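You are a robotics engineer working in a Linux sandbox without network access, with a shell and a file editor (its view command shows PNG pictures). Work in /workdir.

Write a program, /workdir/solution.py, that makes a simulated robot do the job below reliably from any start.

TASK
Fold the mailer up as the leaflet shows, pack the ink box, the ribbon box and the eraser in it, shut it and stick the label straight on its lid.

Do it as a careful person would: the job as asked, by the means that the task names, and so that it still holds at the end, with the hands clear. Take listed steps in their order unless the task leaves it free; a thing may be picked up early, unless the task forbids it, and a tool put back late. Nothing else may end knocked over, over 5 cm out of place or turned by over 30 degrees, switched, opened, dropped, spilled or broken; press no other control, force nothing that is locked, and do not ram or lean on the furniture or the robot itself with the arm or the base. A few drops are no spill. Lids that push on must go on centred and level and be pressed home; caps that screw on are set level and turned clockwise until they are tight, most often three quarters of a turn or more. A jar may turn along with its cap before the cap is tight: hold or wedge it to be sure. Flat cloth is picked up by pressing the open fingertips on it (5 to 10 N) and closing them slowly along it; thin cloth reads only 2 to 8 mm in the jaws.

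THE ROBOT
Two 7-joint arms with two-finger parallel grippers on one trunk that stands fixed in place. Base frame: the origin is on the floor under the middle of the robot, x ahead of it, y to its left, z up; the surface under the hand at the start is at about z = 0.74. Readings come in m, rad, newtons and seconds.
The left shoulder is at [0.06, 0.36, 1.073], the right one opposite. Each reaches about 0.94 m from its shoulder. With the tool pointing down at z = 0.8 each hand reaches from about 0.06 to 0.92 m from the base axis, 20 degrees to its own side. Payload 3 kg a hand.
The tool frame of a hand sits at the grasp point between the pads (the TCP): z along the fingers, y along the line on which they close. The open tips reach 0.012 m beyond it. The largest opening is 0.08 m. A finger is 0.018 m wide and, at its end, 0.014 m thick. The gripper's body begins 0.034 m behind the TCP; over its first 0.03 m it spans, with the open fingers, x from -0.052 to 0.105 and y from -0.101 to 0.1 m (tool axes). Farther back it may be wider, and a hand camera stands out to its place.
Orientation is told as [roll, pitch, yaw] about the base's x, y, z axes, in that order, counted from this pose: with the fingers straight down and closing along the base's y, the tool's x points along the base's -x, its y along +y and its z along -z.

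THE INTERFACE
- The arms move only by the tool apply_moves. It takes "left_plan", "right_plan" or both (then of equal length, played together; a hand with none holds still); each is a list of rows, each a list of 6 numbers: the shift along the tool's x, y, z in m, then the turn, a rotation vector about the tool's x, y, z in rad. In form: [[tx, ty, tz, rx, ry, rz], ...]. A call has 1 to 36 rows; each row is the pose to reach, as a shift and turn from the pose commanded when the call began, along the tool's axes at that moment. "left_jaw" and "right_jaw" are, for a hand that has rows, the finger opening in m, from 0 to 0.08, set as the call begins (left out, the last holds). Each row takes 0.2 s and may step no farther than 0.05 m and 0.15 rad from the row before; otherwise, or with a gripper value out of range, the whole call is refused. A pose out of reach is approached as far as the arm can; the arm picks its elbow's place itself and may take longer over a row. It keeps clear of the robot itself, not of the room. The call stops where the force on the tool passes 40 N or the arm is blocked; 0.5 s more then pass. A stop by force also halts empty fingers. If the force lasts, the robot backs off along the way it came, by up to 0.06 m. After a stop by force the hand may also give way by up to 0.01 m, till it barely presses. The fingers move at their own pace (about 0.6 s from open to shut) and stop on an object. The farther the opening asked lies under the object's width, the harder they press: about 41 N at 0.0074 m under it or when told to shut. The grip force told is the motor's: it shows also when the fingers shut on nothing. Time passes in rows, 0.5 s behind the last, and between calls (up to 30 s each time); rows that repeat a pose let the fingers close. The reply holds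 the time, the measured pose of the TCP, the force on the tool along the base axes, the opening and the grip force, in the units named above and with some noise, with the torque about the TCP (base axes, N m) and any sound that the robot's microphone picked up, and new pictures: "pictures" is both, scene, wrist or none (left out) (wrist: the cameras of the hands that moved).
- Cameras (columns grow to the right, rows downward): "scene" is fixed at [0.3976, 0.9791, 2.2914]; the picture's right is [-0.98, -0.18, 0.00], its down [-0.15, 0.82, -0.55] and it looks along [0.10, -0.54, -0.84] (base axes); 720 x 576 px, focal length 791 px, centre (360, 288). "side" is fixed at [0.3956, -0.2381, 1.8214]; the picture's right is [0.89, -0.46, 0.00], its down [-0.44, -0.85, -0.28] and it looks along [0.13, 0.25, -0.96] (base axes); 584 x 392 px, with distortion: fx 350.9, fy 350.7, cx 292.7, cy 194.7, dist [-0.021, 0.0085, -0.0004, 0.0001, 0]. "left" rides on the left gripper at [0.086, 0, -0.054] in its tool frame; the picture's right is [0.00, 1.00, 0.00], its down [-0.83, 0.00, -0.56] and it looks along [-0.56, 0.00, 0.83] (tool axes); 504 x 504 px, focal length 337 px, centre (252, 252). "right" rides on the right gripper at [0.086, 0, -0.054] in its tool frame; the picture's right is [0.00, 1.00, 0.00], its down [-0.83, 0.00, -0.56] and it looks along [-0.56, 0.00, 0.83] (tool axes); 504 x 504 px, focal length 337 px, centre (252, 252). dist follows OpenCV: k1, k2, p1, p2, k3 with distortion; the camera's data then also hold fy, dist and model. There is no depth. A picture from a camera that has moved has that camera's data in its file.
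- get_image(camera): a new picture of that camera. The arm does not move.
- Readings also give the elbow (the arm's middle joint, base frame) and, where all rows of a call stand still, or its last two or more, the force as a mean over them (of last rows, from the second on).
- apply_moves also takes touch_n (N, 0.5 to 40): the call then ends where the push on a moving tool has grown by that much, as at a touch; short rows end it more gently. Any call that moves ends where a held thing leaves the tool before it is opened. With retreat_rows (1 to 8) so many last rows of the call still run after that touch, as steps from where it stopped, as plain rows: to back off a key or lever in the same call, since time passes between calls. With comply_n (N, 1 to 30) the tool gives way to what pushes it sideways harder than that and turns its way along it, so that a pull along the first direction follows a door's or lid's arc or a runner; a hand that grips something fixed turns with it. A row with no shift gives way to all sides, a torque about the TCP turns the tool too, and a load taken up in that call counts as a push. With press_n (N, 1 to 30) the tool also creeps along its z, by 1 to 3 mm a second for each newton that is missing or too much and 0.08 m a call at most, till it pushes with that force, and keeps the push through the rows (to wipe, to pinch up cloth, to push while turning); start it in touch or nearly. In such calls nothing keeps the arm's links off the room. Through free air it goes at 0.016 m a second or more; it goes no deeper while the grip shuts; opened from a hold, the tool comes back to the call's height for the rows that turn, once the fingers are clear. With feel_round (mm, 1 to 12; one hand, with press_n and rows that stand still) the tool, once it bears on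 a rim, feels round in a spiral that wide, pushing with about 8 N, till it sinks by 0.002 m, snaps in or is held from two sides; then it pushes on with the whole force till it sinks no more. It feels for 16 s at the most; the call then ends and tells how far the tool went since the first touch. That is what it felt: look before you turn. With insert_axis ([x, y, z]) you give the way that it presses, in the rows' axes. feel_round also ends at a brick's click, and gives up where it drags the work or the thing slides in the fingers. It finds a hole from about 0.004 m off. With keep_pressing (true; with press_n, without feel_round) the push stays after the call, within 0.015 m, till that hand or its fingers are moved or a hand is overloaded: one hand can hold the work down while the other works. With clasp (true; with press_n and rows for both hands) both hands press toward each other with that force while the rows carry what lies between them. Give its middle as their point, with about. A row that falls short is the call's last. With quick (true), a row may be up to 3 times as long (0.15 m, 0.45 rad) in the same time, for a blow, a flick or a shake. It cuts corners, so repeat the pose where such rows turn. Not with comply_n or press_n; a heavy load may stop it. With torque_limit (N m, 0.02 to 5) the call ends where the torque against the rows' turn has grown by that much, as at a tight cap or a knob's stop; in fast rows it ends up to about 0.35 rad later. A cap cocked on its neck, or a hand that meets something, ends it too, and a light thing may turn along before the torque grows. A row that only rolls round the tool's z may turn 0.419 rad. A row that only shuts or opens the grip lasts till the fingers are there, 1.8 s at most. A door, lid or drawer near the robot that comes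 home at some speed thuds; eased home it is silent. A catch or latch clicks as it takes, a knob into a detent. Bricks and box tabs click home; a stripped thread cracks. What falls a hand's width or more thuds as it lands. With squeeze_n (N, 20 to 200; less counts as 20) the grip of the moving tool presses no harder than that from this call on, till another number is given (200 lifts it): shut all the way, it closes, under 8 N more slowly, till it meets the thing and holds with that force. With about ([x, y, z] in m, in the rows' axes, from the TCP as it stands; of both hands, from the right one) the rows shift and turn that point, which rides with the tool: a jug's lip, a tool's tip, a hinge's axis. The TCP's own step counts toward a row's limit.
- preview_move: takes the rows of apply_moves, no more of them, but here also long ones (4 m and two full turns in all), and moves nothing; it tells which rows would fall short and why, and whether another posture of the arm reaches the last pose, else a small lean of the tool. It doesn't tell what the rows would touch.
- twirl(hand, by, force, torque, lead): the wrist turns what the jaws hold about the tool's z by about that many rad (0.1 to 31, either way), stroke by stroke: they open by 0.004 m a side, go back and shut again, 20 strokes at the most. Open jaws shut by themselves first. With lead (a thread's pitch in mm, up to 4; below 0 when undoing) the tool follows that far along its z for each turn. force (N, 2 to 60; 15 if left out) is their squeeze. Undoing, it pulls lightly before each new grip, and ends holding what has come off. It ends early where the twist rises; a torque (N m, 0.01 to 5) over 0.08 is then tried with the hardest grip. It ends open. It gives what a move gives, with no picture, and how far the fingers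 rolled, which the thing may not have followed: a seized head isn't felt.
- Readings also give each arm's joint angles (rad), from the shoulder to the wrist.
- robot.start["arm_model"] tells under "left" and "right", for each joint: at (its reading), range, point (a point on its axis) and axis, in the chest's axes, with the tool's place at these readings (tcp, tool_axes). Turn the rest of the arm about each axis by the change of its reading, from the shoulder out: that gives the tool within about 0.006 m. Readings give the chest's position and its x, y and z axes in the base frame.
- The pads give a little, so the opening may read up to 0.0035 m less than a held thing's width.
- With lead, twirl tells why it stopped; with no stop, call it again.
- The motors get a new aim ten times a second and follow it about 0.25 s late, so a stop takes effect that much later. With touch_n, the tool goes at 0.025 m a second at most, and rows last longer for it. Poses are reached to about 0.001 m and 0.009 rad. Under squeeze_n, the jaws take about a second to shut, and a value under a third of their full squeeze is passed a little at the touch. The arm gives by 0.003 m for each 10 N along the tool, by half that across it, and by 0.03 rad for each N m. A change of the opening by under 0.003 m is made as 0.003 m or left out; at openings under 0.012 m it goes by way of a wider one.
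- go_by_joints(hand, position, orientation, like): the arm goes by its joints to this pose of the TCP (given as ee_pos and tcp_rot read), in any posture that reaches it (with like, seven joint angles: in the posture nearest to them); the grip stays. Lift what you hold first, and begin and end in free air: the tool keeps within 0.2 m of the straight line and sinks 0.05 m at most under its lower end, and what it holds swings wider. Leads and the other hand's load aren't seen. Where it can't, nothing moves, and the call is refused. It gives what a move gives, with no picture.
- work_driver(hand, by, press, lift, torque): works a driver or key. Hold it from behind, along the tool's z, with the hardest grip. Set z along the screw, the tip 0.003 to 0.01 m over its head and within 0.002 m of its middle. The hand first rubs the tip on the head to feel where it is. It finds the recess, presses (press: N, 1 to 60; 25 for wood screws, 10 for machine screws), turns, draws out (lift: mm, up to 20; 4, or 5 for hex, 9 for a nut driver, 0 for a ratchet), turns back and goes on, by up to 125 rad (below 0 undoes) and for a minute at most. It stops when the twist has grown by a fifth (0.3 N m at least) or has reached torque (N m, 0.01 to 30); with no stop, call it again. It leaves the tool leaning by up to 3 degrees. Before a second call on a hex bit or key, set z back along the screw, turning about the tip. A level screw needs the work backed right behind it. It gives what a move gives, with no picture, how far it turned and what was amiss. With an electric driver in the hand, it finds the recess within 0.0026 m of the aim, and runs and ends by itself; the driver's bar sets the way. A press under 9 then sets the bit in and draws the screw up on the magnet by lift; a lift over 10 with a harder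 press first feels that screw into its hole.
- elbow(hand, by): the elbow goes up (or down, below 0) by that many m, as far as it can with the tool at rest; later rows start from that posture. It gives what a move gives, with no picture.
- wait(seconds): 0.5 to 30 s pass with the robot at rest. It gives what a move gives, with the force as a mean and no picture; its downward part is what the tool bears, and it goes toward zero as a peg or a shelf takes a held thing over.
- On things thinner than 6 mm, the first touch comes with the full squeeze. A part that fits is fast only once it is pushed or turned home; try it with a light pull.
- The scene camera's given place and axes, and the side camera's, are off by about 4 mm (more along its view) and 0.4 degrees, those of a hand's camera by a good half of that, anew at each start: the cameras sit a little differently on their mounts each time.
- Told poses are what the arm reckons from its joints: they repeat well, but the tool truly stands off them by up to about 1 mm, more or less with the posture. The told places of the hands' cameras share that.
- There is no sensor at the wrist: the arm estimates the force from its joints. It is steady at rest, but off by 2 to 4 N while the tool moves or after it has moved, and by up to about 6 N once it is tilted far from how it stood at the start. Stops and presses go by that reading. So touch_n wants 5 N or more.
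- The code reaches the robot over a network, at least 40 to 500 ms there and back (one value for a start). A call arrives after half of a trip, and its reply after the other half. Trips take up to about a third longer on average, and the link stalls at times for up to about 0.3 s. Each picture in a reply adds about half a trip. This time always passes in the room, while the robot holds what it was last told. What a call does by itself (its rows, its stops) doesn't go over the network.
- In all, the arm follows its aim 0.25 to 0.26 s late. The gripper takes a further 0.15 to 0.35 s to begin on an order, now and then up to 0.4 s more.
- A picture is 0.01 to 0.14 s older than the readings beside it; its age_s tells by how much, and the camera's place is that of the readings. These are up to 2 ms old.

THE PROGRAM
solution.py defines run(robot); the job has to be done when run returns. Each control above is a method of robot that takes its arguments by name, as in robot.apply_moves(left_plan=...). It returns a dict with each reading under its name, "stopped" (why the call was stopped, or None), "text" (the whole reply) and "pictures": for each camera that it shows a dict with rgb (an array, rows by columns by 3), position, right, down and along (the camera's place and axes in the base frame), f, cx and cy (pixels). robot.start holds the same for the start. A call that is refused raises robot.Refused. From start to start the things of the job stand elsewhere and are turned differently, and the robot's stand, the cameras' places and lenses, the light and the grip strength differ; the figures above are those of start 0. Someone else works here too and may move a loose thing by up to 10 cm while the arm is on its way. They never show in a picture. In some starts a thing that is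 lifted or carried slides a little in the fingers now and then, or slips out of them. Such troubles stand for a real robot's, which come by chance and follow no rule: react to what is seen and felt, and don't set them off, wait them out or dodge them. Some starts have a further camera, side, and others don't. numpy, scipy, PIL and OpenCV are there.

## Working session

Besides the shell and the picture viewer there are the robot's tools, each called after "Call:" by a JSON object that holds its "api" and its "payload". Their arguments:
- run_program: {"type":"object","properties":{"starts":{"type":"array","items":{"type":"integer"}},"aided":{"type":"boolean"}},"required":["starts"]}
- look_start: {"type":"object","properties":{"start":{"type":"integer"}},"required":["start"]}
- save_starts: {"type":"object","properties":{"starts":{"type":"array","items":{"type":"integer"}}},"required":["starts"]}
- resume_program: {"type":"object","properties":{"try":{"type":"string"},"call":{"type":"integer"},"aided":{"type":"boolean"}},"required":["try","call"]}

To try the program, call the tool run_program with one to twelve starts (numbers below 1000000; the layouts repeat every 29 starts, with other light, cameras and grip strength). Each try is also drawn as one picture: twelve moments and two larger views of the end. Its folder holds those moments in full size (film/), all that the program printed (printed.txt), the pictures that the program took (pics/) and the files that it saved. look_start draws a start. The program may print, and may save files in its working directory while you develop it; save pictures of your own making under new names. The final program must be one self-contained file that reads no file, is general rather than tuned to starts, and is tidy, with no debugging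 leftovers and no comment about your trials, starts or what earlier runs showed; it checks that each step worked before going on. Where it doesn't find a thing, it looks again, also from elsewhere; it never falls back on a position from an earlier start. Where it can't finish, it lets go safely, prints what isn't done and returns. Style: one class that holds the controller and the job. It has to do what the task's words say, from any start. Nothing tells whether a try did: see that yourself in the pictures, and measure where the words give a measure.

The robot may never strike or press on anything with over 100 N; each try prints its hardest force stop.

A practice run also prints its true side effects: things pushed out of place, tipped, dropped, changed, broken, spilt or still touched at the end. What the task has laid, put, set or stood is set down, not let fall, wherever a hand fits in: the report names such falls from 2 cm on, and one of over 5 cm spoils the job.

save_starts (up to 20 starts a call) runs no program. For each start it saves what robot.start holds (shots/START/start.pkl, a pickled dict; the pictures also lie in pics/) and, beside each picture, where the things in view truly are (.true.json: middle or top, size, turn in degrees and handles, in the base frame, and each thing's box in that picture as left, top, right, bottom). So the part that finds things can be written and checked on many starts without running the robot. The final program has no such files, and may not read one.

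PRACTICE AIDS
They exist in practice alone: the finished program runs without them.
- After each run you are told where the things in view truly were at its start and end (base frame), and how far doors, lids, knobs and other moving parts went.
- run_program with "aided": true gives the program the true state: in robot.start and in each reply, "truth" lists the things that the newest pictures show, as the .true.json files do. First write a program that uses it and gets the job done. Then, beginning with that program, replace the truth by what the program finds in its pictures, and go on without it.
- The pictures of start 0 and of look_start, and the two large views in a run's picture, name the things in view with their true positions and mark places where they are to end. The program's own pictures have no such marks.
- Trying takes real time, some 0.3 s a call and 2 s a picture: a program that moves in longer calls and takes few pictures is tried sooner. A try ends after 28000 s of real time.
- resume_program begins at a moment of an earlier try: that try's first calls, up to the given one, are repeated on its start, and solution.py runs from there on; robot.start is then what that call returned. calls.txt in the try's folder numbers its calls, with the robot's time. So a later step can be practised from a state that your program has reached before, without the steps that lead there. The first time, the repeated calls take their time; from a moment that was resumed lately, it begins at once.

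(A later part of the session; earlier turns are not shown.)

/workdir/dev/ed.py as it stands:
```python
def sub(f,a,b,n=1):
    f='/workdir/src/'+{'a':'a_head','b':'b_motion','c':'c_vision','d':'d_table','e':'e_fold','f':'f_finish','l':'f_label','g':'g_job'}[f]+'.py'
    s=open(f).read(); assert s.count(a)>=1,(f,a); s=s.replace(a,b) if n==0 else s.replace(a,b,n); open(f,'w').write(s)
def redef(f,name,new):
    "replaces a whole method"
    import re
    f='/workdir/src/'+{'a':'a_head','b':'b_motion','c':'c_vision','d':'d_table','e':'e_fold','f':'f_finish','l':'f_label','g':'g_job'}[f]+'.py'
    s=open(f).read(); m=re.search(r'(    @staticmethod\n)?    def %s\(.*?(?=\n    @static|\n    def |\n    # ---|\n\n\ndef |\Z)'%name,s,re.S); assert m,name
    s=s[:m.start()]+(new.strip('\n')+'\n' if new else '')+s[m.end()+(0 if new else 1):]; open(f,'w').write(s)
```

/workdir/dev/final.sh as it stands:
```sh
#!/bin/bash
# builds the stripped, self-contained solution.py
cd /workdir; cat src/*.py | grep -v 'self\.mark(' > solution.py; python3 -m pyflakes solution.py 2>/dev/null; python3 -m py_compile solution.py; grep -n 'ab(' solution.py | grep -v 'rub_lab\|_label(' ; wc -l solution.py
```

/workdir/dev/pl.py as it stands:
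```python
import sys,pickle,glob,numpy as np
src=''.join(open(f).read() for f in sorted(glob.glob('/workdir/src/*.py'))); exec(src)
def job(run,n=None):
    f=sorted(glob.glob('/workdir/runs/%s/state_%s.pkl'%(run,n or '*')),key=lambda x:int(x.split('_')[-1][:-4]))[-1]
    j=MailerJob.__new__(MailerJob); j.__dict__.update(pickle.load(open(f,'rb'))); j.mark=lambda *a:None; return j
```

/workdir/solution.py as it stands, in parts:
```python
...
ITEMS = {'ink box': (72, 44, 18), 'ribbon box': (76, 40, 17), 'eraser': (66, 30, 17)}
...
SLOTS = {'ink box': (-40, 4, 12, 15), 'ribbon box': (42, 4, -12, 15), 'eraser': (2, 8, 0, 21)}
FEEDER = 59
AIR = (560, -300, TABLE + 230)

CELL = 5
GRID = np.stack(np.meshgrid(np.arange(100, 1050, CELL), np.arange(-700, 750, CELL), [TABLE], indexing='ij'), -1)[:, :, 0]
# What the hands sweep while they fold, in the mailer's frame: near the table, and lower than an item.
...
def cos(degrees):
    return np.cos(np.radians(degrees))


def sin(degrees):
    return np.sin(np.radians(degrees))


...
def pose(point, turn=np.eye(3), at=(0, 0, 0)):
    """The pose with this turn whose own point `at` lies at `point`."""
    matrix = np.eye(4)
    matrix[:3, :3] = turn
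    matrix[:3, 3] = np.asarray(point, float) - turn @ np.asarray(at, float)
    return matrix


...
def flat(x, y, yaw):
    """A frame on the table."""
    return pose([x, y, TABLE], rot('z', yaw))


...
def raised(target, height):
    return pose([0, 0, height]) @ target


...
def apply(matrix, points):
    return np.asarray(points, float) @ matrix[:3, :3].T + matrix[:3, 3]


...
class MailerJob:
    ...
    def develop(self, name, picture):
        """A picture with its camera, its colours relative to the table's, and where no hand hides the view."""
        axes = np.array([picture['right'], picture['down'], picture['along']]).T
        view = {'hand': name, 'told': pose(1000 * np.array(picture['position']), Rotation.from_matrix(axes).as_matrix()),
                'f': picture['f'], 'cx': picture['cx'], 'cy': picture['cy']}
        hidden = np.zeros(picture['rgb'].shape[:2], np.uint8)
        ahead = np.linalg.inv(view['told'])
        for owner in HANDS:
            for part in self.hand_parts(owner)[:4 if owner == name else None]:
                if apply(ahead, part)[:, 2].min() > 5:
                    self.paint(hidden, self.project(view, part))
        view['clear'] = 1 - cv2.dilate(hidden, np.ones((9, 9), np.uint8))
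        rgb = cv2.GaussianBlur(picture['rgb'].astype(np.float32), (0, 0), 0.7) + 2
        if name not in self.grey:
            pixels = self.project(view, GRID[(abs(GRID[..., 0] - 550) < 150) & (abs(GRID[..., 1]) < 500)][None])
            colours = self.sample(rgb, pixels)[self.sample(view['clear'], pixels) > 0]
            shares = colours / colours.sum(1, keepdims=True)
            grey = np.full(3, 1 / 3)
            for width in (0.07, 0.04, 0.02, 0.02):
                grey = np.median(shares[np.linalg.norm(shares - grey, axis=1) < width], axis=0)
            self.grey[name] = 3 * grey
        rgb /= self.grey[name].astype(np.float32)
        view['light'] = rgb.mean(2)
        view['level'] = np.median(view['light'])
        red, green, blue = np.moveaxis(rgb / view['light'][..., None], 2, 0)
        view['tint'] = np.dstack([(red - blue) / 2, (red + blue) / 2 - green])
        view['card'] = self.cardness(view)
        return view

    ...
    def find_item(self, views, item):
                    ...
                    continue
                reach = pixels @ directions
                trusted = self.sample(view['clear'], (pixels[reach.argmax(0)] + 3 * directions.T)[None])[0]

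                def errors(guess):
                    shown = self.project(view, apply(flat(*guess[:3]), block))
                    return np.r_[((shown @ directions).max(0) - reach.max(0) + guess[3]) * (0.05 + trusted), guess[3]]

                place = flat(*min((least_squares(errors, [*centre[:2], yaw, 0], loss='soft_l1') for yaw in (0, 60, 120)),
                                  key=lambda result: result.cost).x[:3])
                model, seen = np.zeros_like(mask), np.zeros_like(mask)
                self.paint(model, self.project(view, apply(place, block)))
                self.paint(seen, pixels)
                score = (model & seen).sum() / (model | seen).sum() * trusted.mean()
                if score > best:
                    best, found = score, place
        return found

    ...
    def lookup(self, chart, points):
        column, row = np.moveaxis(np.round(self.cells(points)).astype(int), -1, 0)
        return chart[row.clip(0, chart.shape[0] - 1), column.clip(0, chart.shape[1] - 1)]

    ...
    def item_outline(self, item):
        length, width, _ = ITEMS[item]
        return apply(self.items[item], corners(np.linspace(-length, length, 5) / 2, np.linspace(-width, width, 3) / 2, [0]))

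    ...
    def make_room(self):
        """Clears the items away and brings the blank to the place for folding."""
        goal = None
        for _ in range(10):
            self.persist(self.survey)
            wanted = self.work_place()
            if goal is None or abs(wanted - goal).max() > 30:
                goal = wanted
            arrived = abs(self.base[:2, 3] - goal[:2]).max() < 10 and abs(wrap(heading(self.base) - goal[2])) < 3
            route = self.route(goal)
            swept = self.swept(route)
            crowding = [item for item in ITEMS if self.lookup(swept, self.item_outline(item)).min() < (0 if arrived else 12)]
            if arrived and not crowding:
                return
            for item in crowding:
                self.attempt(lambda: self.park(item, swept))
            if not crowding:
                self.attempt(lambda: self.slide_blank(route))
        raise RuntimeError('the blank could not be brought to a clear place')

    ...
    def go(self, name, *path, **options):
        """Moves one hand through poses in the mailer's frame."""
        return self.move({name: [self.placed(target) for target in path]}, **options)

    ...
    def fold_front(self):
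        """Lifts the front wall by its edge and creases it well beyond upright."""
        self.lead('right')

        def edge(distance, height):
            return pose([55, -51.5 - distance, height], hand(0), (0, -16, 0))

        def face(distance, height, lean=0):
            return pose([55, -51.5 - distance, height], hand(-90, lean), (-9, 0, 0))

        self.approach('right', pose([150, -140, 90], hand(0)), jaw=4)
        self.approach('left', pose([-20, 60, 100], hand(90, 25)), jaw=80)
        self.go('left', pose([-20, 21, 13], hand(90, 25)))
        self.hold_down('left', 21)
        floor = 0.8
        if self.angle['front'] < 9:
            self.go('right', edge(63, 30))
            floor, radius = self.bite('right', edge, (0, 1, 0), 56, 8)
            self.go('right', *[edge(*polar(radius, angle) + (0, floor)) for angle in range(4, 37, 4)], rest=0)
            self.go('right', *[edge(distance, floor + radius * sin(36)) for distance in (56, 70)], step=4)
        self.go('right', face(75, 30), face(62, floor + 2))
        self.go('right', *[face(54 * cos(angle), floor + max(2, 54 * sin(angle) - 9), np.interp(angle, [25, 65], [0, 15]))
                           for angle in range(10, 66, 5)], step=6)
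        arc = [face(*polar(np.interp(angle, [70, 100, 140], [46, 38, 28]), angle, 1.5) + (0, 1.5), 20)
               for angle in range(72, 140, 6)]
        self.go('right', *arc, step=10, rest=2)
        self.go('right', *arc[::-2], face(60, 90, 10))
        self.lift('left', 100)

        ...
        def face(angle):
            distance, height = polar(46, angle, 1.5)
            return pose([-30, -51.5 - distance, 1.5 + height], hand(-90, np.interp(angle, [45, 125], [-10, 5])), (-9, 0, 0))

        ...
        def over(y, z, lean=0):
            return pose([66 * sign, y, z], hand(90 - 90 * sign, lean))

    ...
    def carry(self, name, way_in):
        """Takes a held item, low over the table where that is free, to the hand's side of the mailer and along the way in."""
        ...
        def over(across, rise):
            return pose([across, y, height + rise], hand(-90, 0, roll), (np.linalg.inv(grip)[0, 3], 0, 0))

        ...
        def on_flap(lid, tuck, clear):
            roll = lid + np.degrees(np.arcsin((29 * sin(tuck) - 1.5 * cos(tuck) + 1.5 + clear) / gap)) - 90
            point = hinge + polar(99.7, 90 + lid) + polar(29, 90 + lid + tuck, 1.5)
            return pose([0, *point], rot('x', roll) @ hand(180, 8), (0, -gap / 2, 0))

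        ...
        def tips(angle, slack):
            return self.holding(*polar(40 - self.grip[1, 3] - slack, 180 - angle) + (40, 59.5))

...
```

```bash
cd /workdir; cat src/f_finish.py src/f_label.py
```

```text
    # ---------------------------------------------------------------- packing and shutting

    def carry(self, name, way_in):
        """Takes a held item, low where the table is free, to the hand's side of the mailer and along the way in."""
        here, sign = self.aim[name], SIGN[name]
        x, y, z = apply(np.linalg.inv(self.base), here[:3, 3])
        beside = self.base @ pose([250 * sign, 0, z], hand(-90))
        path = [here, pose(apply(self.base, (sign * max(sign * x, 250), y, z)), here[:3, :3]),
                pose(beside[:3, 3], here[:3, :3])]
        way = np.linspace([step[:3, 3] for step in path[:-1]], [step[:3, 3] for step in path[1:]], 12)
        path.append(pose(beside[:3, 3], hand(-sign * (self.twist(name, here) + self.twist(name, beside)) / 2)))
        height = 26 if self.lookup(self.room, way[2:]).min() > 60 else 85
        self.glide(name, [raised(step, height) for step in (*path, beside)], step=30, rest=0)
        self.go(name, *way_in, step=40, rest=2)

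    def locate(self, item):
        """Looks into the tray for the item; where it isn't there, looks for it all over the table."""
        name = self.packer(item)
        self.withdraw(PARTNER[name])
        self.travel(name, self.base @ self.viewpoint((0, 10, 0), hand(-90, -20), 310), height=210, jaw=80)
        views = self.look([name])
        self.fit(views, ['lid'])
        for shift in (0, 90, -90, None):
            found = self.find_item(views, item)
            if found is not None:
                self.items[item] = found
                self.mark('%s at %s %.0f' % (item, (np.linalg.inv(self.base) @ found)[:2, 3].round(), heading(np.linalg.inv(self.base) @ found)))
                return
            if shift is not None:
                views = self.overview(shift)
        raise RuntimeError(f'the {item} was not found')

    def in_tray(self, item):
        return (abs(self.local(self.items[item])[:2, 3]) < (85, 50)).all()

    def seated(self, item):
        """Whether the item lies in its place, clear of where the wings and the tuck flap will go."""
        place = self.local(self.items[item])
        return abs(wrap(heading(place) - 90, 180)) < 15 and (abs(place[:2, 3] - SLOTS[item][:2]) < (12, 11)).all()

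    def regrip(self, name, item):
        """Takes an item in the tray by its upper edges. One that lies against a side wall is first pried off it: the
        jaws open with one finger on its top while the other one pushes the wall away."""
        for _ in range(3):
            x, y = self.local(self.items[item])[:2, 3]
            if abs(x) < 41 or item == 'eraser':
                break
            side = np.sign(x)
            self.approach(name, pose([side * min(abs(x), 54), np.clip(y, -15, 20), 34], hand(-90, 0, -6 * side)),
                          height=210, jaw=0)
            self.feel(name, (0, 0, -1), 5, first=8, stiffness=2.5, limit=22)
            self.nudge(name, (-18 * side, 0, 2), jaw=42, step=3, rest=4)
            self.lift(name, 60)
            self.locate(item)
        place = self.local(self.items[item])
        turn = hand(np.clip(wrap(heading(place) + 90, 180), -12, 12) - 90, 0, -np.clip(place[0, 3] / 4, -12, 12))
        target = pose([place[0, 3], np.clip(place[1, 3], -15, 20), 15], turn)
        self.approach(name, target @ pose([0, 0, -70]), height=210, jaw=ITEMS[item][1] + 9)
        self.go(name, target @ pose([0, 0, -28]), step=15, rest=0)
        self.go(name, target, step=4, touch_n=7)
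        self.move({name: [self.aim[name]]}, jaw=0, rest=5)
        return np.linalg.inv(place) @ target if self.holds(name, ITEMS[item][1]) else None

    def packer(self, item):
        return 'left' if self.items[item][1, 3] > self.base[1, 3] else 'right'

    def pack(self, item):
        """Lays the item on the tray's floor: the boxes at its ends, the eraser between them."""
        self.lead('right')
        name, inside = self.packer(item), self.in_tray(item)
        x, y, roll, height = SLOTS[item]
        self.withdraw(PARTNER[name])
        grip = self.regrip(name, item) if inside else self.pick(name, item)
        if grip is None:
            raise RuntimeError(f'the {item} was not caught')

        def over(across, rise):
            return pose([across, y, height + rise], hand(-90, 0, roll), (np.linalg.inv(grip)[0, 3], 0, 0))

        side, clear = SIGN[name], 80 - height + abs(roll) / 4
        if inside:
            self.go(name, raised(self.local(self.aim[name]), 22), over(0.7 * x, 28), step=8)
        else:
            self.carry(name, [over(190 * side, 28), over(150 * side, clear), over(0.7 * x, clear),
                              over(0.7 * x, clear - 1),
                              over(0.7 * x, 30)])
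        if not self.holds(name, ITEMS[item][1]):
            raise RuntimeError(f'the {item} has slipped out')
        self.go(name, over(0.8 * x, 12), over(x, 4), over(x, 0), step=4, touch_n=7)
        self.let_go(name, 8)

    @staticmethod
    def on_lid(x, inside, along, turn, at=(0, 0, 0)):
        """A pose by the upright lid: `inside` in front of it and `along` above its hinge."""
        return pose([x, 52 - inside, 58.3 + along], turn, at)

    def pinch_wing(self, side, behind):
        """Sweeps a wing forward from `behind` the upright lid and pinches it flat against the lid."""
        self.lead(side)

        def back(x, inside, azimuth=25):
            return self.on_lid(x, inside, 52, hand(azimuth, 60), (-9, 36, 0))

        def astride(x, inside, azimuth, along):
            return self.on_lid(x, inside, along, hand(azimuth, 60), (-9, 0, 0))

        self.approach(side, pose([200, 80, 230], hand(0, 30)), height=230, jaw=44)
        self.go(side, raised(back(125, -behind), 100), back(121, -behind))
        self.go(side, back(121, -3), step=15, rest=0)
        self.go(side, *[back(*polar(40 - angle / 25, angle, 1.5) + (82, 0), np.interp(angle, [20, 80], [25, 0]))
                        for angle in range(10, 91, 10)], step=10, rest=0)
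        self.go(side, self.on_lid(74, 23, 54, hand(25, 60), (-9, 22, 0)), step=5)
        self.go(side, astride(66, 11, 12, 60), jaw=26, step=5, rest=2)
        self.go(side, astride(58, 11, 0, 68), step=5)
        self.go(side, astride(58, 1, 0, 68), jaw=0, rest=4)
        if not 3.2 < 1000 * self.reading[side + '_opening'] < 9:
            raise RuntimeError(f'the {side} wing was not caught')
        self.creased.add(side)

    def release_wing(self, side):
        self.lead(side)
        self.nudge(side, (0, 0, 3), jaw=30, rest=4)
        self.go(side, *[self.on_lid(x, 1, along, hand(0, 60), (-9, 0, 0))
                        for x, along in ((70, 68), (125, 100), (150, 140))], step=15)

    def fold_tuck(self):
        """Sweeps the tuck flap forward, only a little past square: its spring is what will keep the lid shut."""
        def finger(angle):
            return self.on_lid(5, *polar(40, angle, 1.5)[::-1] + (0, 99.7), hand(0), (0, 34, 0))

        def beside(x):
            return self.on_lid(x, -15, 139, hand(0), (0, 34, 0))

        self.go('right', pose([170, -40, 200], hand(0)), pose([170, 110, 200], hand(0)), beside(75), beside(5), jaw=40)
        self.go('right', *map(finger, range(0, 91, 5)), rest=0)
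        self.go('right', self.on_lid(5, 12, 92, hand(0)), self.on_lid(5, 12, 88, hand(0)), step=3, rest=2)
        self.go('right', self.on_lid(5, 18, 125, hand(0)), self.on_lid(5, 18, 165, hand(0)))

    def hold_rim(self):
        """The right hand presses the tray down by its side wall, clear of the lid's way."""
        self.lead('right')
        self.approach('right', pose([90, -5, 68], hand(0, 40), (-4, 0, 0)), height=220, jaw=56)
        self.hold_down('right', 19)

    def fold_lid_flaps(self):
        """Creases both wings and the tuck flap. The right hand holds the tray until the left one holds the lid; while
        there is room for its palm in front of the lid, that is the lid's stop."""
        self.lead('right')
        self.withdraw('left')
        if self.angle['tuck'] < 15:
            self.pinch_front('right', -51.5, 28, jaw=50, press=4)
            leave = [pose([66, y, z], hand(0, 8)) for y, z in ((-51.5, 28), (-62, 80))]
        else:
            self.approach('right', pose([89, -38, 70], hand(-90, 15)), height=220, jaw=0)
            self.hold_down('right', 19)
            leave = [pose([0, 0, rise]) @ self.local(self.measured('right')) for rise in (1, 20)]
        self.pinch_wing('left', 65)
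        self.lead('right')
        self.go('right', leave[0], jaw=30, rest=4)
        self.fly('right', leave[1], pose([130, -70, 110], hand(0, 8)))
        self.nudge('left', (0, 0, -6), step=1.5, rest=2)
        self.fold_tuck()
        self.pinch_wing('right', 15)
        self.release_wing('right')
        self.release_wing('left')
        self.angle['lid'] = -8

    def shut(self):
        """The left jaws straddle lid and tuck flap: the rear finger brings the lid forward, the front one bends the
        flap in behind the front wall and, once it is seen to stay there, the rear one presses the lid home."""
        gap, hinge = 70, np.array([50, 58.3])

        def on_top(lid, along, roll):
            return pose([0, *hinge + polar(along, 90 + lid, 1.5)], rot('x', roll) @ hand(180, 8), (0, gap / 2, 0))

        def on_flap(lid, tuck, clear):
            roll = lid + np.degrees(np.arcsin((29 * sin(tuck) - 1.5 * cos(tuck) + 1.5 + clear) / gap)) - 90
            point = hinge + polar(99.7, 90 + lid) + polar(29, 90 + lid + tuck, 1.5)
            return pose([0, *point], rot('x', roll) @ hand(180, 8), (0, -gap / 2, 0))

        first = [on_top(lid, np.interp(lid, [0, 52], [87, 82]), np.interp(lid, [25, 52], [-25, -17]))
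                 for lid in np.linspace(min(self.angle['lid'], 45) - 7, 52, 10)]
        self.hold_rim()
        self.approach('left', raised(first[0], 60), height=220, jaw=gap)
        self.go('left', *first, step=12)
        self.go('left', *[on_flap(*step) for step in ((52, 57, 0), (53, 70, 1), (55, 85, 1), (56, 100, 1), (56, 112, 0),
                                                      (58, 117, 0))],
                step=3)
        for step in ((62, 117, -1), (67, 112, -1), (72, 106, -1), (72, 88, 1)):
            self.go('left', on_flap(*step), step=2, rest=2)
        self.go('left', on_top(50, 40, 0), on_top(45, 60, -3), step=6)
        self.angle.update({'left wing': 95, 'right wing': 95})
        views = self.look()
        inside = {'lid': 72, 'tuck': 103}
        states = [inside] + [{'lid': lid, 'tuck': tuck} for lid in (35, 45, 55, 65) for tuck in (45, 60)]
        self.mark('tuck %s' % [int(self.overlap(views, self.base, state)) for state in states])
        if max(states, key=lambda state: self.overlap(views, self.base, state)) is not inside:
            raise RuntimeError('the tuck flap did not stay behind the front wall')
        self.go('left', on_top(62, 72, -3), *[on_top(lid, 72, -3) for lid in (70, 80, 88, 95)], step=2.5, rest=2)
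        self.ajar = self.tip('left')[2] > 64
        self.lift('right', 60)
        self.lift('left', 60)
        self.angle.update({'left wing': 90, 'right wing': 90, 'tuck': 90})
    # ---------------------------------------------------------------- the label
    # Its frame has the origin in its middle and y along its length, toward the feeder's roll.

    def label_contrast(self, views, place, depth):
        """How much brighter the label's rim is than its surroundings, were it in this place."""
        sides = [(normal, along * np.array([normal[1], normal[0], 0]))
                 for normal in np.r_[np.eye(3)[:2], -np.eye(3)[:2]]
                 for along in np.linspace(-0.9, 0.9, 16)]
        lines = apply(place, [[(normal + along) * (30, 40, 0) + offset * depth * normal
                               for offset in (-1, -0.5, 0.5, 1)]
                              for normal, along in sides])
        steps = []
        for view in views:
            pixels = self.project(view, lines)
            light = self.sample(view['light'], pixels) / view['level']
            steps.append(light @ (0.5, 0.5, -0.5, -0.5) * self.sample(view['clear'], pixels).all(1))
        return np.mean(steps)

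    def fit_label(self, views, place):
        """The label's frame near `place` and in its plane, or None if there is no label."""
        for depth in (12, 6, 3, 1.5):
            place = climb(lambda guess: self.label_contrast(views, guess, depth), place, (depth / 3, depth / 8))
        self.mark('label contrast %.2f' % self.label_contrast(views, place, 3))
        return place if self.label_contrast(views, place, 3) > 0.3 else None

    def spot_label(self, views):
        """Where something looks most like the white label between the dark cheeks of a feeder that faces the robot."""
        pixels = [self.project(view, GRID + (0, 0, FEEDER)) for view in views]
        seen = sum(self.sample(view['clear'], at) for view, at in zip(views, pixels))
        shade = sum(self.sample(np.clip(2 * np.log(view['light'] / view['level']), -1, 1) * view['clear'], at)
                    for view, at in zip(views, pixels))
        shade = (shade / np.maximum(seen, 1)).astype(np.float32)
        best, found, middle = -np.inf, None, 22
        for yaw in range(-160, -19, 7):
            template = np.zeros((2 * middle + 1,) * 2)
            for weight, across, along in ((1, (-26, 26), (-36, 36)), (0.4, (-28, 28), (54, 76)),
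                                          (-0.4, (-30, 30), (-56, -47)),
                                          (-0.5, (36, 43), (-5, 45)), (-0.5, (-43, -36), (-5, 45))):
                part = np.zeros_like(template)
                self.paint(part, self.cells(apply(flat(*GRID[middle, middle, :2], yaw), corners(across, along, [0]))))
                template += weight * part / part.sum()
            score = cv2.filter2D(shade, -1, template, borderType=cv2.BORDER_CONSTANT)
            if score.max() > best:
                best, found = score.max(), raised(flat(*GRID.reshape(-1, 3)[score.argmax(), :2], yaw), FEEDER)
        self.mark('label spot %.2f' % best)
        return found

    def find_label(self):
        """Finds the label on its feeder from close by; looks over the table again if it isn't there."""
        for shift in (None, 0, -90, 90):
            if shift is not None:
                self.label = self.spot_label(self.overview(shift))
            self.withdraw('left')
            self.travel('right', self.viewpoint(self.label[:3, 3], hand(180, -20), 250), height=200, jaw=80)
            found = self.fit_label(self.look(['right']), self.label)
            if found is not None:
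                self.label = found
                return
        raise RuntimeError('the label was not found')

    def peel_path(self, azimuth, lean, slant):
        """Poses down to the label's free end, under it, up to where the jaws shut on it, and away with it."""
        turn, rise = rot('x', slant) @ hand(azimuth, lean), 4 * abs(sin(lean)) - FEEDER
        path = [self.label @ pose([0, y, z + rise], turn) for y, z in
                ((-20, 125), (-38, 85), (-38, 60), (-27, 60), (-24, 64), (-23, 69), (-27, 76), (-34, 95), (-34, 150),
                 (-15, 200))]
        return [pose(AIR, path[0][:3, :3]), *path]

    def holding(self, y, z, extra=0):
        """The right hand's pose that has the pinched end of the label at this place over the lid."""
        slant = 40 - 10 * abs(self.grip[0, 2]) + extra
        return pose([20, y, z], rot('x', slant - 90), (0, self.grip[1, 3], 0)) @ self.grip

    def choose_grip(self):
        """The first way to hold the label in which the arm can both peel it and lay it, if possible with reserve."""
        for extra in (4, 0):
            for azimuth, lean in self.label_grips:
                self.travel('right', pose(AIR, hand(azimuth - 90)), height=230, jaw=24)
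                self.grip = pose([0, -29 - 3 * abs(sin(lean)), 0], rot('x', 90) @ hand(azimuth, lean))
                paths = [self.peel_path(azimuth, lean, 28 + extra),
                         [self.base @ self.holding(y, z, extra)
                          for y, z in ((-20, 175), (-28, 70), (-70, 110), (-70, 200))]]
                if not any('short by' in self.robot.preview_move(right_plan=self.rows('right', path))['text']
                           for path in paths):
                    self.label_grips.sort(key=lambda other: other == (azimuth, lean))
                    self.mark('grip %d %d %d' % (azimuth, lean, extra))
                    return azimuth, lean
        raise RuntimeError('the label is out of reach')

    def peel_label(self):
        """Slips the slanted jaws over the label's free end, pinches it and peels it off upward."""
        self.find_label()
        path = self.peel_path(*self.choose_grip(), 28)
        self.move({'right': path[:2]}, turn=5)
        self.settle({'right': path[2]})
        self.move({'right': path[3:7]}, step=5, rest=2)
        self.move({'right': [path[6]]}, jaw=0, rest=5)
        self.mark('pinched')
        self.move({'right': path[7:10]}, step=6, rest=0)
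        self.move({'right': path[10:]}, step=15)
        self.mark('peeled')

    def label_held(self):
        """Brings the right hand over the lid, where the left camera sees whether and how it holds the label."""
        if self.jaw.get('right') != 0:
            return False
        self.lead('right')
        self.straighten('right', pose(AIR, hand(self.label_grips[-1][0] - 90)))
        self.go('right', self.holding(-20, 175), turn=5)
        self.settle({'right': self.placed(self.holding(-10, 140))})
        self.approach('left', self.viewpoint((20, 10, 115), hand(90, 10), 250), height=230, jaw=80)
        held = self.fit_label(self.look(['left']), self.aim['right'] @ np.linalg.inv(self.grip))
        if held is not None:
            self.grip = np.linalg.inv(held) @ self.aim['right']
            self.mark('held %s %.1f' % (self.grip[:2, 3].round(1), heading(self.grip)))
        return held is not None

    def lay_label(self):
        """Sets the label's far edge on the lid, lays the rest down and lets go while the left hand holds it on."""
        def tips(angle, slack):
            return self.holding(*polar(40 - self.grip[1, 3] - slack, 180 - angle) + (40, 59.5))

        low = 11 + 3 * abs(self.grip[0, 2])
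        self.go('left', pose([20, 75, 130], hand(90, 35)), jaw=20)
        self.go('right', raised(tips(52, 0), 8), tips(52, 0), tips(44, 0.3), tips(36, 0.7), tips(26, 1.2),
                tips(17, 1.8), tips(low, 2.3),
                step=4, rest=2)
        self.mark('laid')
        self.go('left', pose([20, 50, 85], hand(90, 35)), pose([20, 27, 70], hand(90, 35)), step=15, rest=2)
        self.hold_down('left', 9)
        self.nudge('right', (0, 0, 2), jaw=6, rest=4)
        self.go('right', *[pose([0, *shift]) @ self.local(self.aim['right'])
                           for shift in ((-6, 5), (-14, 9), (-24, 13), (-42, 35))], step=6)
        self.mark('released')
        self.lift('left', 60)

    def rub_label(self):
        """Dabs the label on from the lid's hinge toward its front, which also presses the lid home."""
        self.lead('left')

        def finger(y, z):
            return pose([-20, y, z], hand(-90))

        self.withdraw('right')
        self.approach('left', finger(12, 68), jaw=0)
        self.hold_down('left', 10)
        depth = self.local(self.aim['left'])[2, 3]
        self.go('left', finger(12, 70), step=4)
        for y in range(28, -34, -12):
            pressed = finger(y, depth + (y - 12) / 18)
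            self.go('left', finger(y, 70), *[raised(pressed, rise) for rise in (11, 8, 7, 6, 5, 4, 3, 1.5, 0)], rest=2)
            self.go('left', finger(y, 60), finger(y, 64), finger(y, 70))

    def labelled(self):
        """Whether the lid is shut and the label lies straight on it."""
        if self.inspect({'lid': 90}) > 10:
            return False
        self.withdraw('right')
        self.travel('left', self.base @ self.viewpoint((20, 0, 60), hand(180, -20), 250), jaw=80)
        found = self.fit_label(self.look(['left']), self.base @ pose([20, 0, 59.5]))
        if found is None:
            return False
        found = np.linalg.inv(self.base) @ found
        self.mark('label at %s %.1f' % (found[:2, 3].round(1), heading(found)))
        return abs(heading(found)) < 5 and (abs(found[:2, 3]) < (50, 10)).all()
```

```bash
cd /workdir; cat > /tmp/e.py <<'EOF'
from ed import *
sub('d', """            crowding = [item for item in ITEMS if self.lookup(swept,
                                                              self.item_outline(item)).min() < (0 if arrived else 12)]
""", """            margin = 0 if arrived else 12
            crowding = [item for item in ITEMS if self.lookup(swept, self.item_outline(item)).min() < margin]
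""")
sub('c', """        view = {'hand': name, 'told': pose(1000 * np.array(picture['position']),
                                           Rotation.from_matrix(axes).as_matrix()),
                'f': picture['f'], 'cx': picture['cx'], 'cy': picture['cy']}
""", """        told = pose(1000 * np.array(picture['position']), Rotation.from_matrix(axes).as_matrix())
        view = {'hand': name, 'told': told, 'f': picture['f'], 'cx': picture['cx'], 'cy': picture['cy']}
""")
sub('c', """                place = flat(*min((least_squares(errors, [*centre[:2], yaw, 0], loss='soft_l1')
                                   for yaw in (0, 60, 120)),
                                  key=lambda result: result.cost).x[:3])
""", """                fits = [least_squares(errors, [*centre[:2], yaw, 0], loss='soft_l1') for yaw in (0, 60, 120)]
                place = flat(*min(fits, key=lambda result: result.cost).x[:3])
""")
sub('f', """            self.carry(name, [over(190 * side, 28), over(150 * side, clear), over(0.7 * x, clear),
                              over(0.7 * x, clear - 1),
                              over(0.7 * x, 30)])
""", """            self.carry(name, [over(190 * side, 28), over(150 * side, clear), over(0.7 * x, clear),
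                              over(0.7 * x, clear - 1), over(0.7 * x, 30)])
""")
sub('f', """        self.go('left', *[on_flap(*step) for step in ((52, 57, 0), (53, 70, 1), (55, 85, 1), (56, 100, 1), (56, 112, 0),
                                                      (58, 117, 0))],
                step=3)
""", """        bending = ((52, 57, 0), (53, 70, 1), (55, 85, 1), (56, 100, 1), (56, 112, 0), (58, 117, 0))
        self.go('left', *[on_flap(*step) for step in bending], step=3)
""")
sub('l', """        sides = [(normal, along * np.array([normal[1], normal[0], 0]))
                 for normal in np.r_[np.eye(3)[:2], -np.eye(3)[:2]]
                 for along in np.linspace(-0.9, 0.9, 16)]
        lines = apply(place, [[(normal + along) * (30, 40, 0) + offset * depth * normal
                               for offset in (-1, -0.5, 0.5, 1)]
                              for normal, along in sides])
""", """        rim = [((normal + along * normal[[1, 0, 2]]) * (30, 40, 0), normal)
               for normal in np.r_[np.eye(3)[:2], -np.eye(3)[:2]] for along in np.linspace(-0.9, 0.9, 16)]
        lines = apply(place, [point + np.outer((-1, -0.5, 0.5, 1), depth * normal) for point, normal in rim])
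""")
sub('l', """            for weight, across, along in ((1, (-26, 26), (-36, 36)), (0.4, (-28, 28), (54, 76)),
                                          (-0.4, (-30, 30), (-56, -47)),
                                          (-0.5, (36, 43), (-5, 45)), (-0.5, (-43, -36), (-5, 45))):
""", """            for weight, across, along in FEEDER_SHADES:
""")
sub('a', """FEEDER = 59
""", """FEEDER = 59
# The bright and dark patches of the feeder, seen from above: weight, span across the label, span along it.
FEEDER_SHADES = [(1, (-26, 26), (-36, 36)), (0.4, (-28, 28), (54, 76)), (-0.4, (-30, 30), (-56, -47)),
                 (-0.5, (36, 43), (-5, 45)), (-0.5, (-43, -36), (-5, 45))]
""")
sub('l', """        self.go('right', raised(tips(52, 0), 8), tips(52, 0), tips(44, 0.3), tips(36, 0.7), tips(26, 1.2),
                tips(17, 1.8), tips(low, 2.3),
                step=4, rest=2)
""", """        self.go('right', raised(tips(52, 0), 8), tips(52, 0), tips(44, 0.3), tips(36, 0.7), tips(26, 1.2),
                tips(17, 1.8), tips(low, 2.3), step=4, rest=2)
""")
sub('e', """        self.go('right', *[face(54 * cos(angle), floor + max(2, 54 * sin(angle) - 9),
                                np.interp(angle, [25, 65], [0, 15]))
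                           for angle in range(10, 66, 5)], step=6)
""", """        arc = [face(54 * cos(angle), floor + max(2, 54 * sin(angle) - 9), np.interp(angle, [25, 65], [0, 15]))
               for angle in range(10, 66, 5)]
        self.go('right', *arc, step=6)
""")
EOF
cd dev; PYTHONPATH=. python3 /tmp/e.py; cd ..; dev/final.sh; awk 'length>120' solution.py | wc -l; cat dev/dry.py | head -60
```

```text
1714 solution.py
0
# offline dry run: least wrist room per step and hand for given work places
from pl import *
import traceback,collections
class Dry(MailerJob):
    def __init__(s,x,y,yaw=-90):
        s.base=flat(x,y,yaw); s.aim={n:pose([480,-380*SIGN[n],1040],hand(180)) for n in HANDS}; s.jaw={}; s.angle=dict.fromkeys(HINGES,0.); s.lead('right')
        s.reading={'text':'click',**{n+'_opening':0.004 for n in HANDS},**{n+'_wrist_force':[0,0,0] for n in HANDS}}; s.rec=collections.OrderedDict(); s.items={}; s.creased=set()
    def mark(s,*a): pass
    def measured(s,n): return s.aim[n]
    def holds(s,*a): return True
    def look(s,*a): return []
    def overlap(s,*a): return 0
    def note(s,n,P,tag=''):
        fr=[f.name for f in traceback.extract_stack() if f.filename=='<string>' and f.name not in('go','move','nudge','approach','travel','glide','settle','feel','hold_down','<module>','lift','bite','palm','let_go')]
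        k=(fr[-1] if fr else '?')+tag+' '+n[0].upper(); s.rec[k]=min(s.rec.get(k,999),min(s.wrist_room(n,p) for p in P))
    def move(s,paths,step=30,turn=7,**k):
        for n,P in s.subdivide(paths,step,turn).items():
            if P: s.note(n,P); s.aim[n]=P[-1]
        return False
    def travel(s,n,t,*a,**k): t=s.roomy(n,t); s.aim[n]=t
    def feel(s,n,d,f,first,**k): s.nudge(n,first*np.array(d)); return np.array([0,0,f])
    def all(s):
        s.fold_front(); s.angle['front']=66; s.fold_back(); s.angle['back']=60; s.crease_front(); s.angle['front']=85
        for n in HANDS: s.fold_ears(n)
        b=s.base
        for n in('right','left'): s.fold_side(n); s.base=b
        s.fold_lid_flaps(); s.shut(); return s.rec
if __name__=='__main__':
    P=[(355,80),(376,150),(365,30),(372,0),(415,170),(365,-40),(400,100),(440,135)]
    R=[Dry(*p).all() for p in P]; print(' '*20,*['%8s'%('%d,%d'%p) for p in P])
    for k in dict.fromkeys(k for r in R for k in r):
        if min(r.get(k,999) for r in R)<12: print('%-20s'%k,*['%8.0f'%r.get(k,999) for r in R])
```

```bash
cd /workdir; python3 - <<'EOF'
import ast,difflib
def norm(p):
    t=ast.parse(open(p).read())
    for n in ast.walk(t):
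        if isinstance(n,(ast.FunctionDef,ast.ClassDef,ast.Module)) and n.body and isinstance(n.body[0],ast.Expr) and isinstance(getattr(n.body[0],'value',None),ast.Constant):
            n.body=n.body[1:] or [ast.Pass()]
    return ast.unparse(t).splitlines()
for l in difflib.unified_diff(norm('dev/final_119.py'),norm('solution.py'),lineterm='',n=0): print(l[:260])
EOF
cd dev; python3 dry.py; cd ..; python3 - <<'EOF'
import importlib.util,numpy as np
def load(p):
    s=importlib.util.spec_from_file_location('m',p); m=importlib.util.module_from_spec(s); s.loader.exec_module(m); return m
a=load('dev/final_119.py'); b=load('solution.py')
print(np.array_equal(a.GRID,b.GRID),a.GRID.dtype,b.GRID.dtype,a.GRID.shape)
place=a.flat(400,20,33)
depth=3
sides = [(normal, along * np.array([normal[1], normal[0], 0])) for normal in np.r_[np.eye(3)[:2], -np.eye(3)[:2]] for along in np.linspace(-0.9, 0.9, 16)]
l1 = a.apply(place, [[(normal + along) * (30, 40, 0) + offset * depth * normal for offset in (-1, -0.5, 0.5, 1)] for normal, along in sides])
rim = [((normal + along * normal[[1, 0, 2]]) * (30, 40, 0), normal) for normal in np.r_[np.eye(3)[:2], -np.eye(3)[:2]] for along in np.linspace(-0.9, 0.9, 16)]
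l2 = a.apply(place, [point + np.outer((-1, -0.5, 0.5, 1), depth * normal) for point, normal in rim])
print(abs(l1-l2).max())
EOF
```

```text
--- 
+++ 
@@ -26,0 +27 @@
+FEEDER_SHADES = [(1, (-26, 26), (-36, 36)), (0.4, (-28, 28), (54, 76)), (-0.4, (-30, 30), (-56, -47)), (-0.5, (36, 43), (-5, 45)), (-0.5, (-43, -36), (-5, 45))]
@@ -29 +30 @@
-GRID = np.stack(np.meshgrid(np.arange(100, 1050, CELL), np.arange(-700, 750, CELL), [TABLE], indexing='ij'), -1)[:, :, 0]
+GRID = np.array([[(x, y, TABLE) for y in range(-700, 750, CELL)] for x in range(100, 1050, CELL)])
@@ -280 +281,2 @@
-        view = {'hand': name, 'told': pose(1000 * np.array(picture['position']), Rotation.from_matrix(axes).as_matrix()), 'f': picture['f'], 'cx': picture['cx'], 'cy': picture['cy']}
+        told = pose(1000 * np.array(picture['position']), Rotation.from_matrix(axes).as_matrix())
+        view = {'hand': name, 'told': told, 'f': picture['f'], 'cx': picture['cx'], 'cy': picture['cy']}
@@ -426 +428,2 @@
-                place = flat(*min((least_squares(errors, [*centre[:2], yaw, 0], loss='soft_l1') for yaw in (0, 60, 120)), key=lambda result: result.cost).x[:3])
+                fits = [least_squares(errors, [*centre[:2], yaw, 0], loss='soft_l1') for yaw in (0, 60, 120)]
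+                place = flat(*min(fits, key=lambda result: result.cost).x[:3])
@@ -596 +599,2 @@
-                    pin = pose(corner * (137, 53.5, 0) + (0, 0, 1.9), rot('y', -corner[0] * lean)) @ pose(corner * half, hand(azimuth))
+                    notch = pose(corner * (137, 53.5, 0) + (0, 0, 1.9), rot('y', -corner[0] * lean))
+                    pin = notch @ pose(corner * half, hand(azimuth))
@@ -699 +703,2 @@
-            cost += 40 * np.maximum(60 - self.lookup(swept, spots), 0) + 40 * np.maximum(65 - self.lookup(self.footing, spots), 0)
+            cost += 40 * np.maximum(60 - self.lookup(swept, spots), 0)
+            cost += 40 * np.maximum(65 - self.lookup(self.footing, spots), 0)
@@ -724 +729,2 @@
-            crowding = [item for item in ITEMS if self.lookup(swept, self.item_outline(item)).min() < (0 if arrived else 12)]
+            margin = 0 if arrived else 12
+            crowding = [item for item in ITEMS if self.lookup(swept, self.item_outline(item)).min() < margin]
@@ -854 +860,2 @@
-        self.go('right', *[face(54 * cos(angle), floor + max(2, 54 * sin(angle) - 9), np.interp(angle, [25, 65], [0, 15])) for angle in range(10, 66, 5)], step=6)
+        arc = [face(54 * cos(angle), floor + max(2, 54 * sin(angle) - 9), np.interp(angle, [25, 65], [0, 15])) for angle in range(10, 66, 5)]
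+        self.go('right', *arc, step=6)
@@ -1214 +1221,2 @@
-        self.go('left', *[on_flap(*step) for step in ((52, 57, 0), (53, 70, 1), (55, 85, 1), (56, 100, 1), (56, 112, 0), (58, 117, 0))], step=3)
+        bending = ((52, 57, 0), (53, 70, 1), (55, 85, 1), (56, 100, 1), (56, 112, 0), (58, 117, 0))
+        self.go('left', *[on_flap(*step) for step in bending], step=3)
@@ -1231,2 +1239,2 @@
-        sides = [(normal, along * np.array([normal[1], normal[0], 0])) for normal in np.r_[np.eye(3)[:2], -np.eye(3)[:2]] for along in np.linspace(-0.9, 0.9, 16)]
-        lines = apply(place, [[(normal + along) * (30, 40, 0) + offset * depth * normal for offset in (-1, -0.5, 0.5, 1)] for normal, along in sides])
+        rim = [((normal + along * normal[[1, 0, 2]]) * (30, 40, 0), normal) for normal in np.r_[np.eye(3)[:2], -np.eye(3)[:2]] for along in np.linspace(-0.9, 0.9, 16)]
+        lines = apply(place, [point + np.outer((-1, -0.5, 0.5, 1), depth * normal) for point, normal in rim])
@@ -1253 +1261 @@
-            for weight, across, along in ((1, (-26, 26), (-36, 36)), (0.4, (-28, 28), (54, 76)), (-0.4, (-30, 30), (-56, -47)), (-0.5, (36, 43), (-5, 45)), (-0.5, (-43, -36), (-5, 45))):
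+            for weight, across, along in FEEDER_SHADES:
@@ -1382 +1390 @@
-        flaps = ['lid', 'tuck']
+        flaps, ears = (['lid', 'tuck'], ['left front ear', 'right front ear'])
@@ -1385 +1393 @@
-        self.ensure(self.crease_front, lambda: self.inspect({'front': 86}, ['back', *flaps, 'left front ear', 'right front ear']) < 7)
+        self.ensure(self.crease_front, lambda: self.inspect({'front': 86}, ['back', *flaps, *ears]) < 7)
@@ -1427 +1435 @@
-        except (RuntimeError, self.robot.Refused) as trouble:
+        except (RuntimeError, ValueError, self.robot.Refused) as trouble:
                       355,80  376,150   365,30    372,0  415,170  365,-40  400,100  440,135
fold_front R               55      126       27       18      162        7       94      144
fold_back L                22      -11       67       95       10      125       39       49
crease_front L             40        9       85      113       32      141       59       71
fold_ears L                11       10       38       58       37       73       49       70
fly L                       8        8        8       20       13       32       22       48
fly R                      45      106       27       15      148        9       93      146
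pinch_front L              24        6       65       89       27      113       47       64
steady_back L              28       11       65       89       38      113       52       71
fold_inner L               -4        7       19       36       43       48       34       69
fold_tuck R                63      131       34       19      171        8      108      161
True float64 float64 (190, 290, 3)
0.0
```

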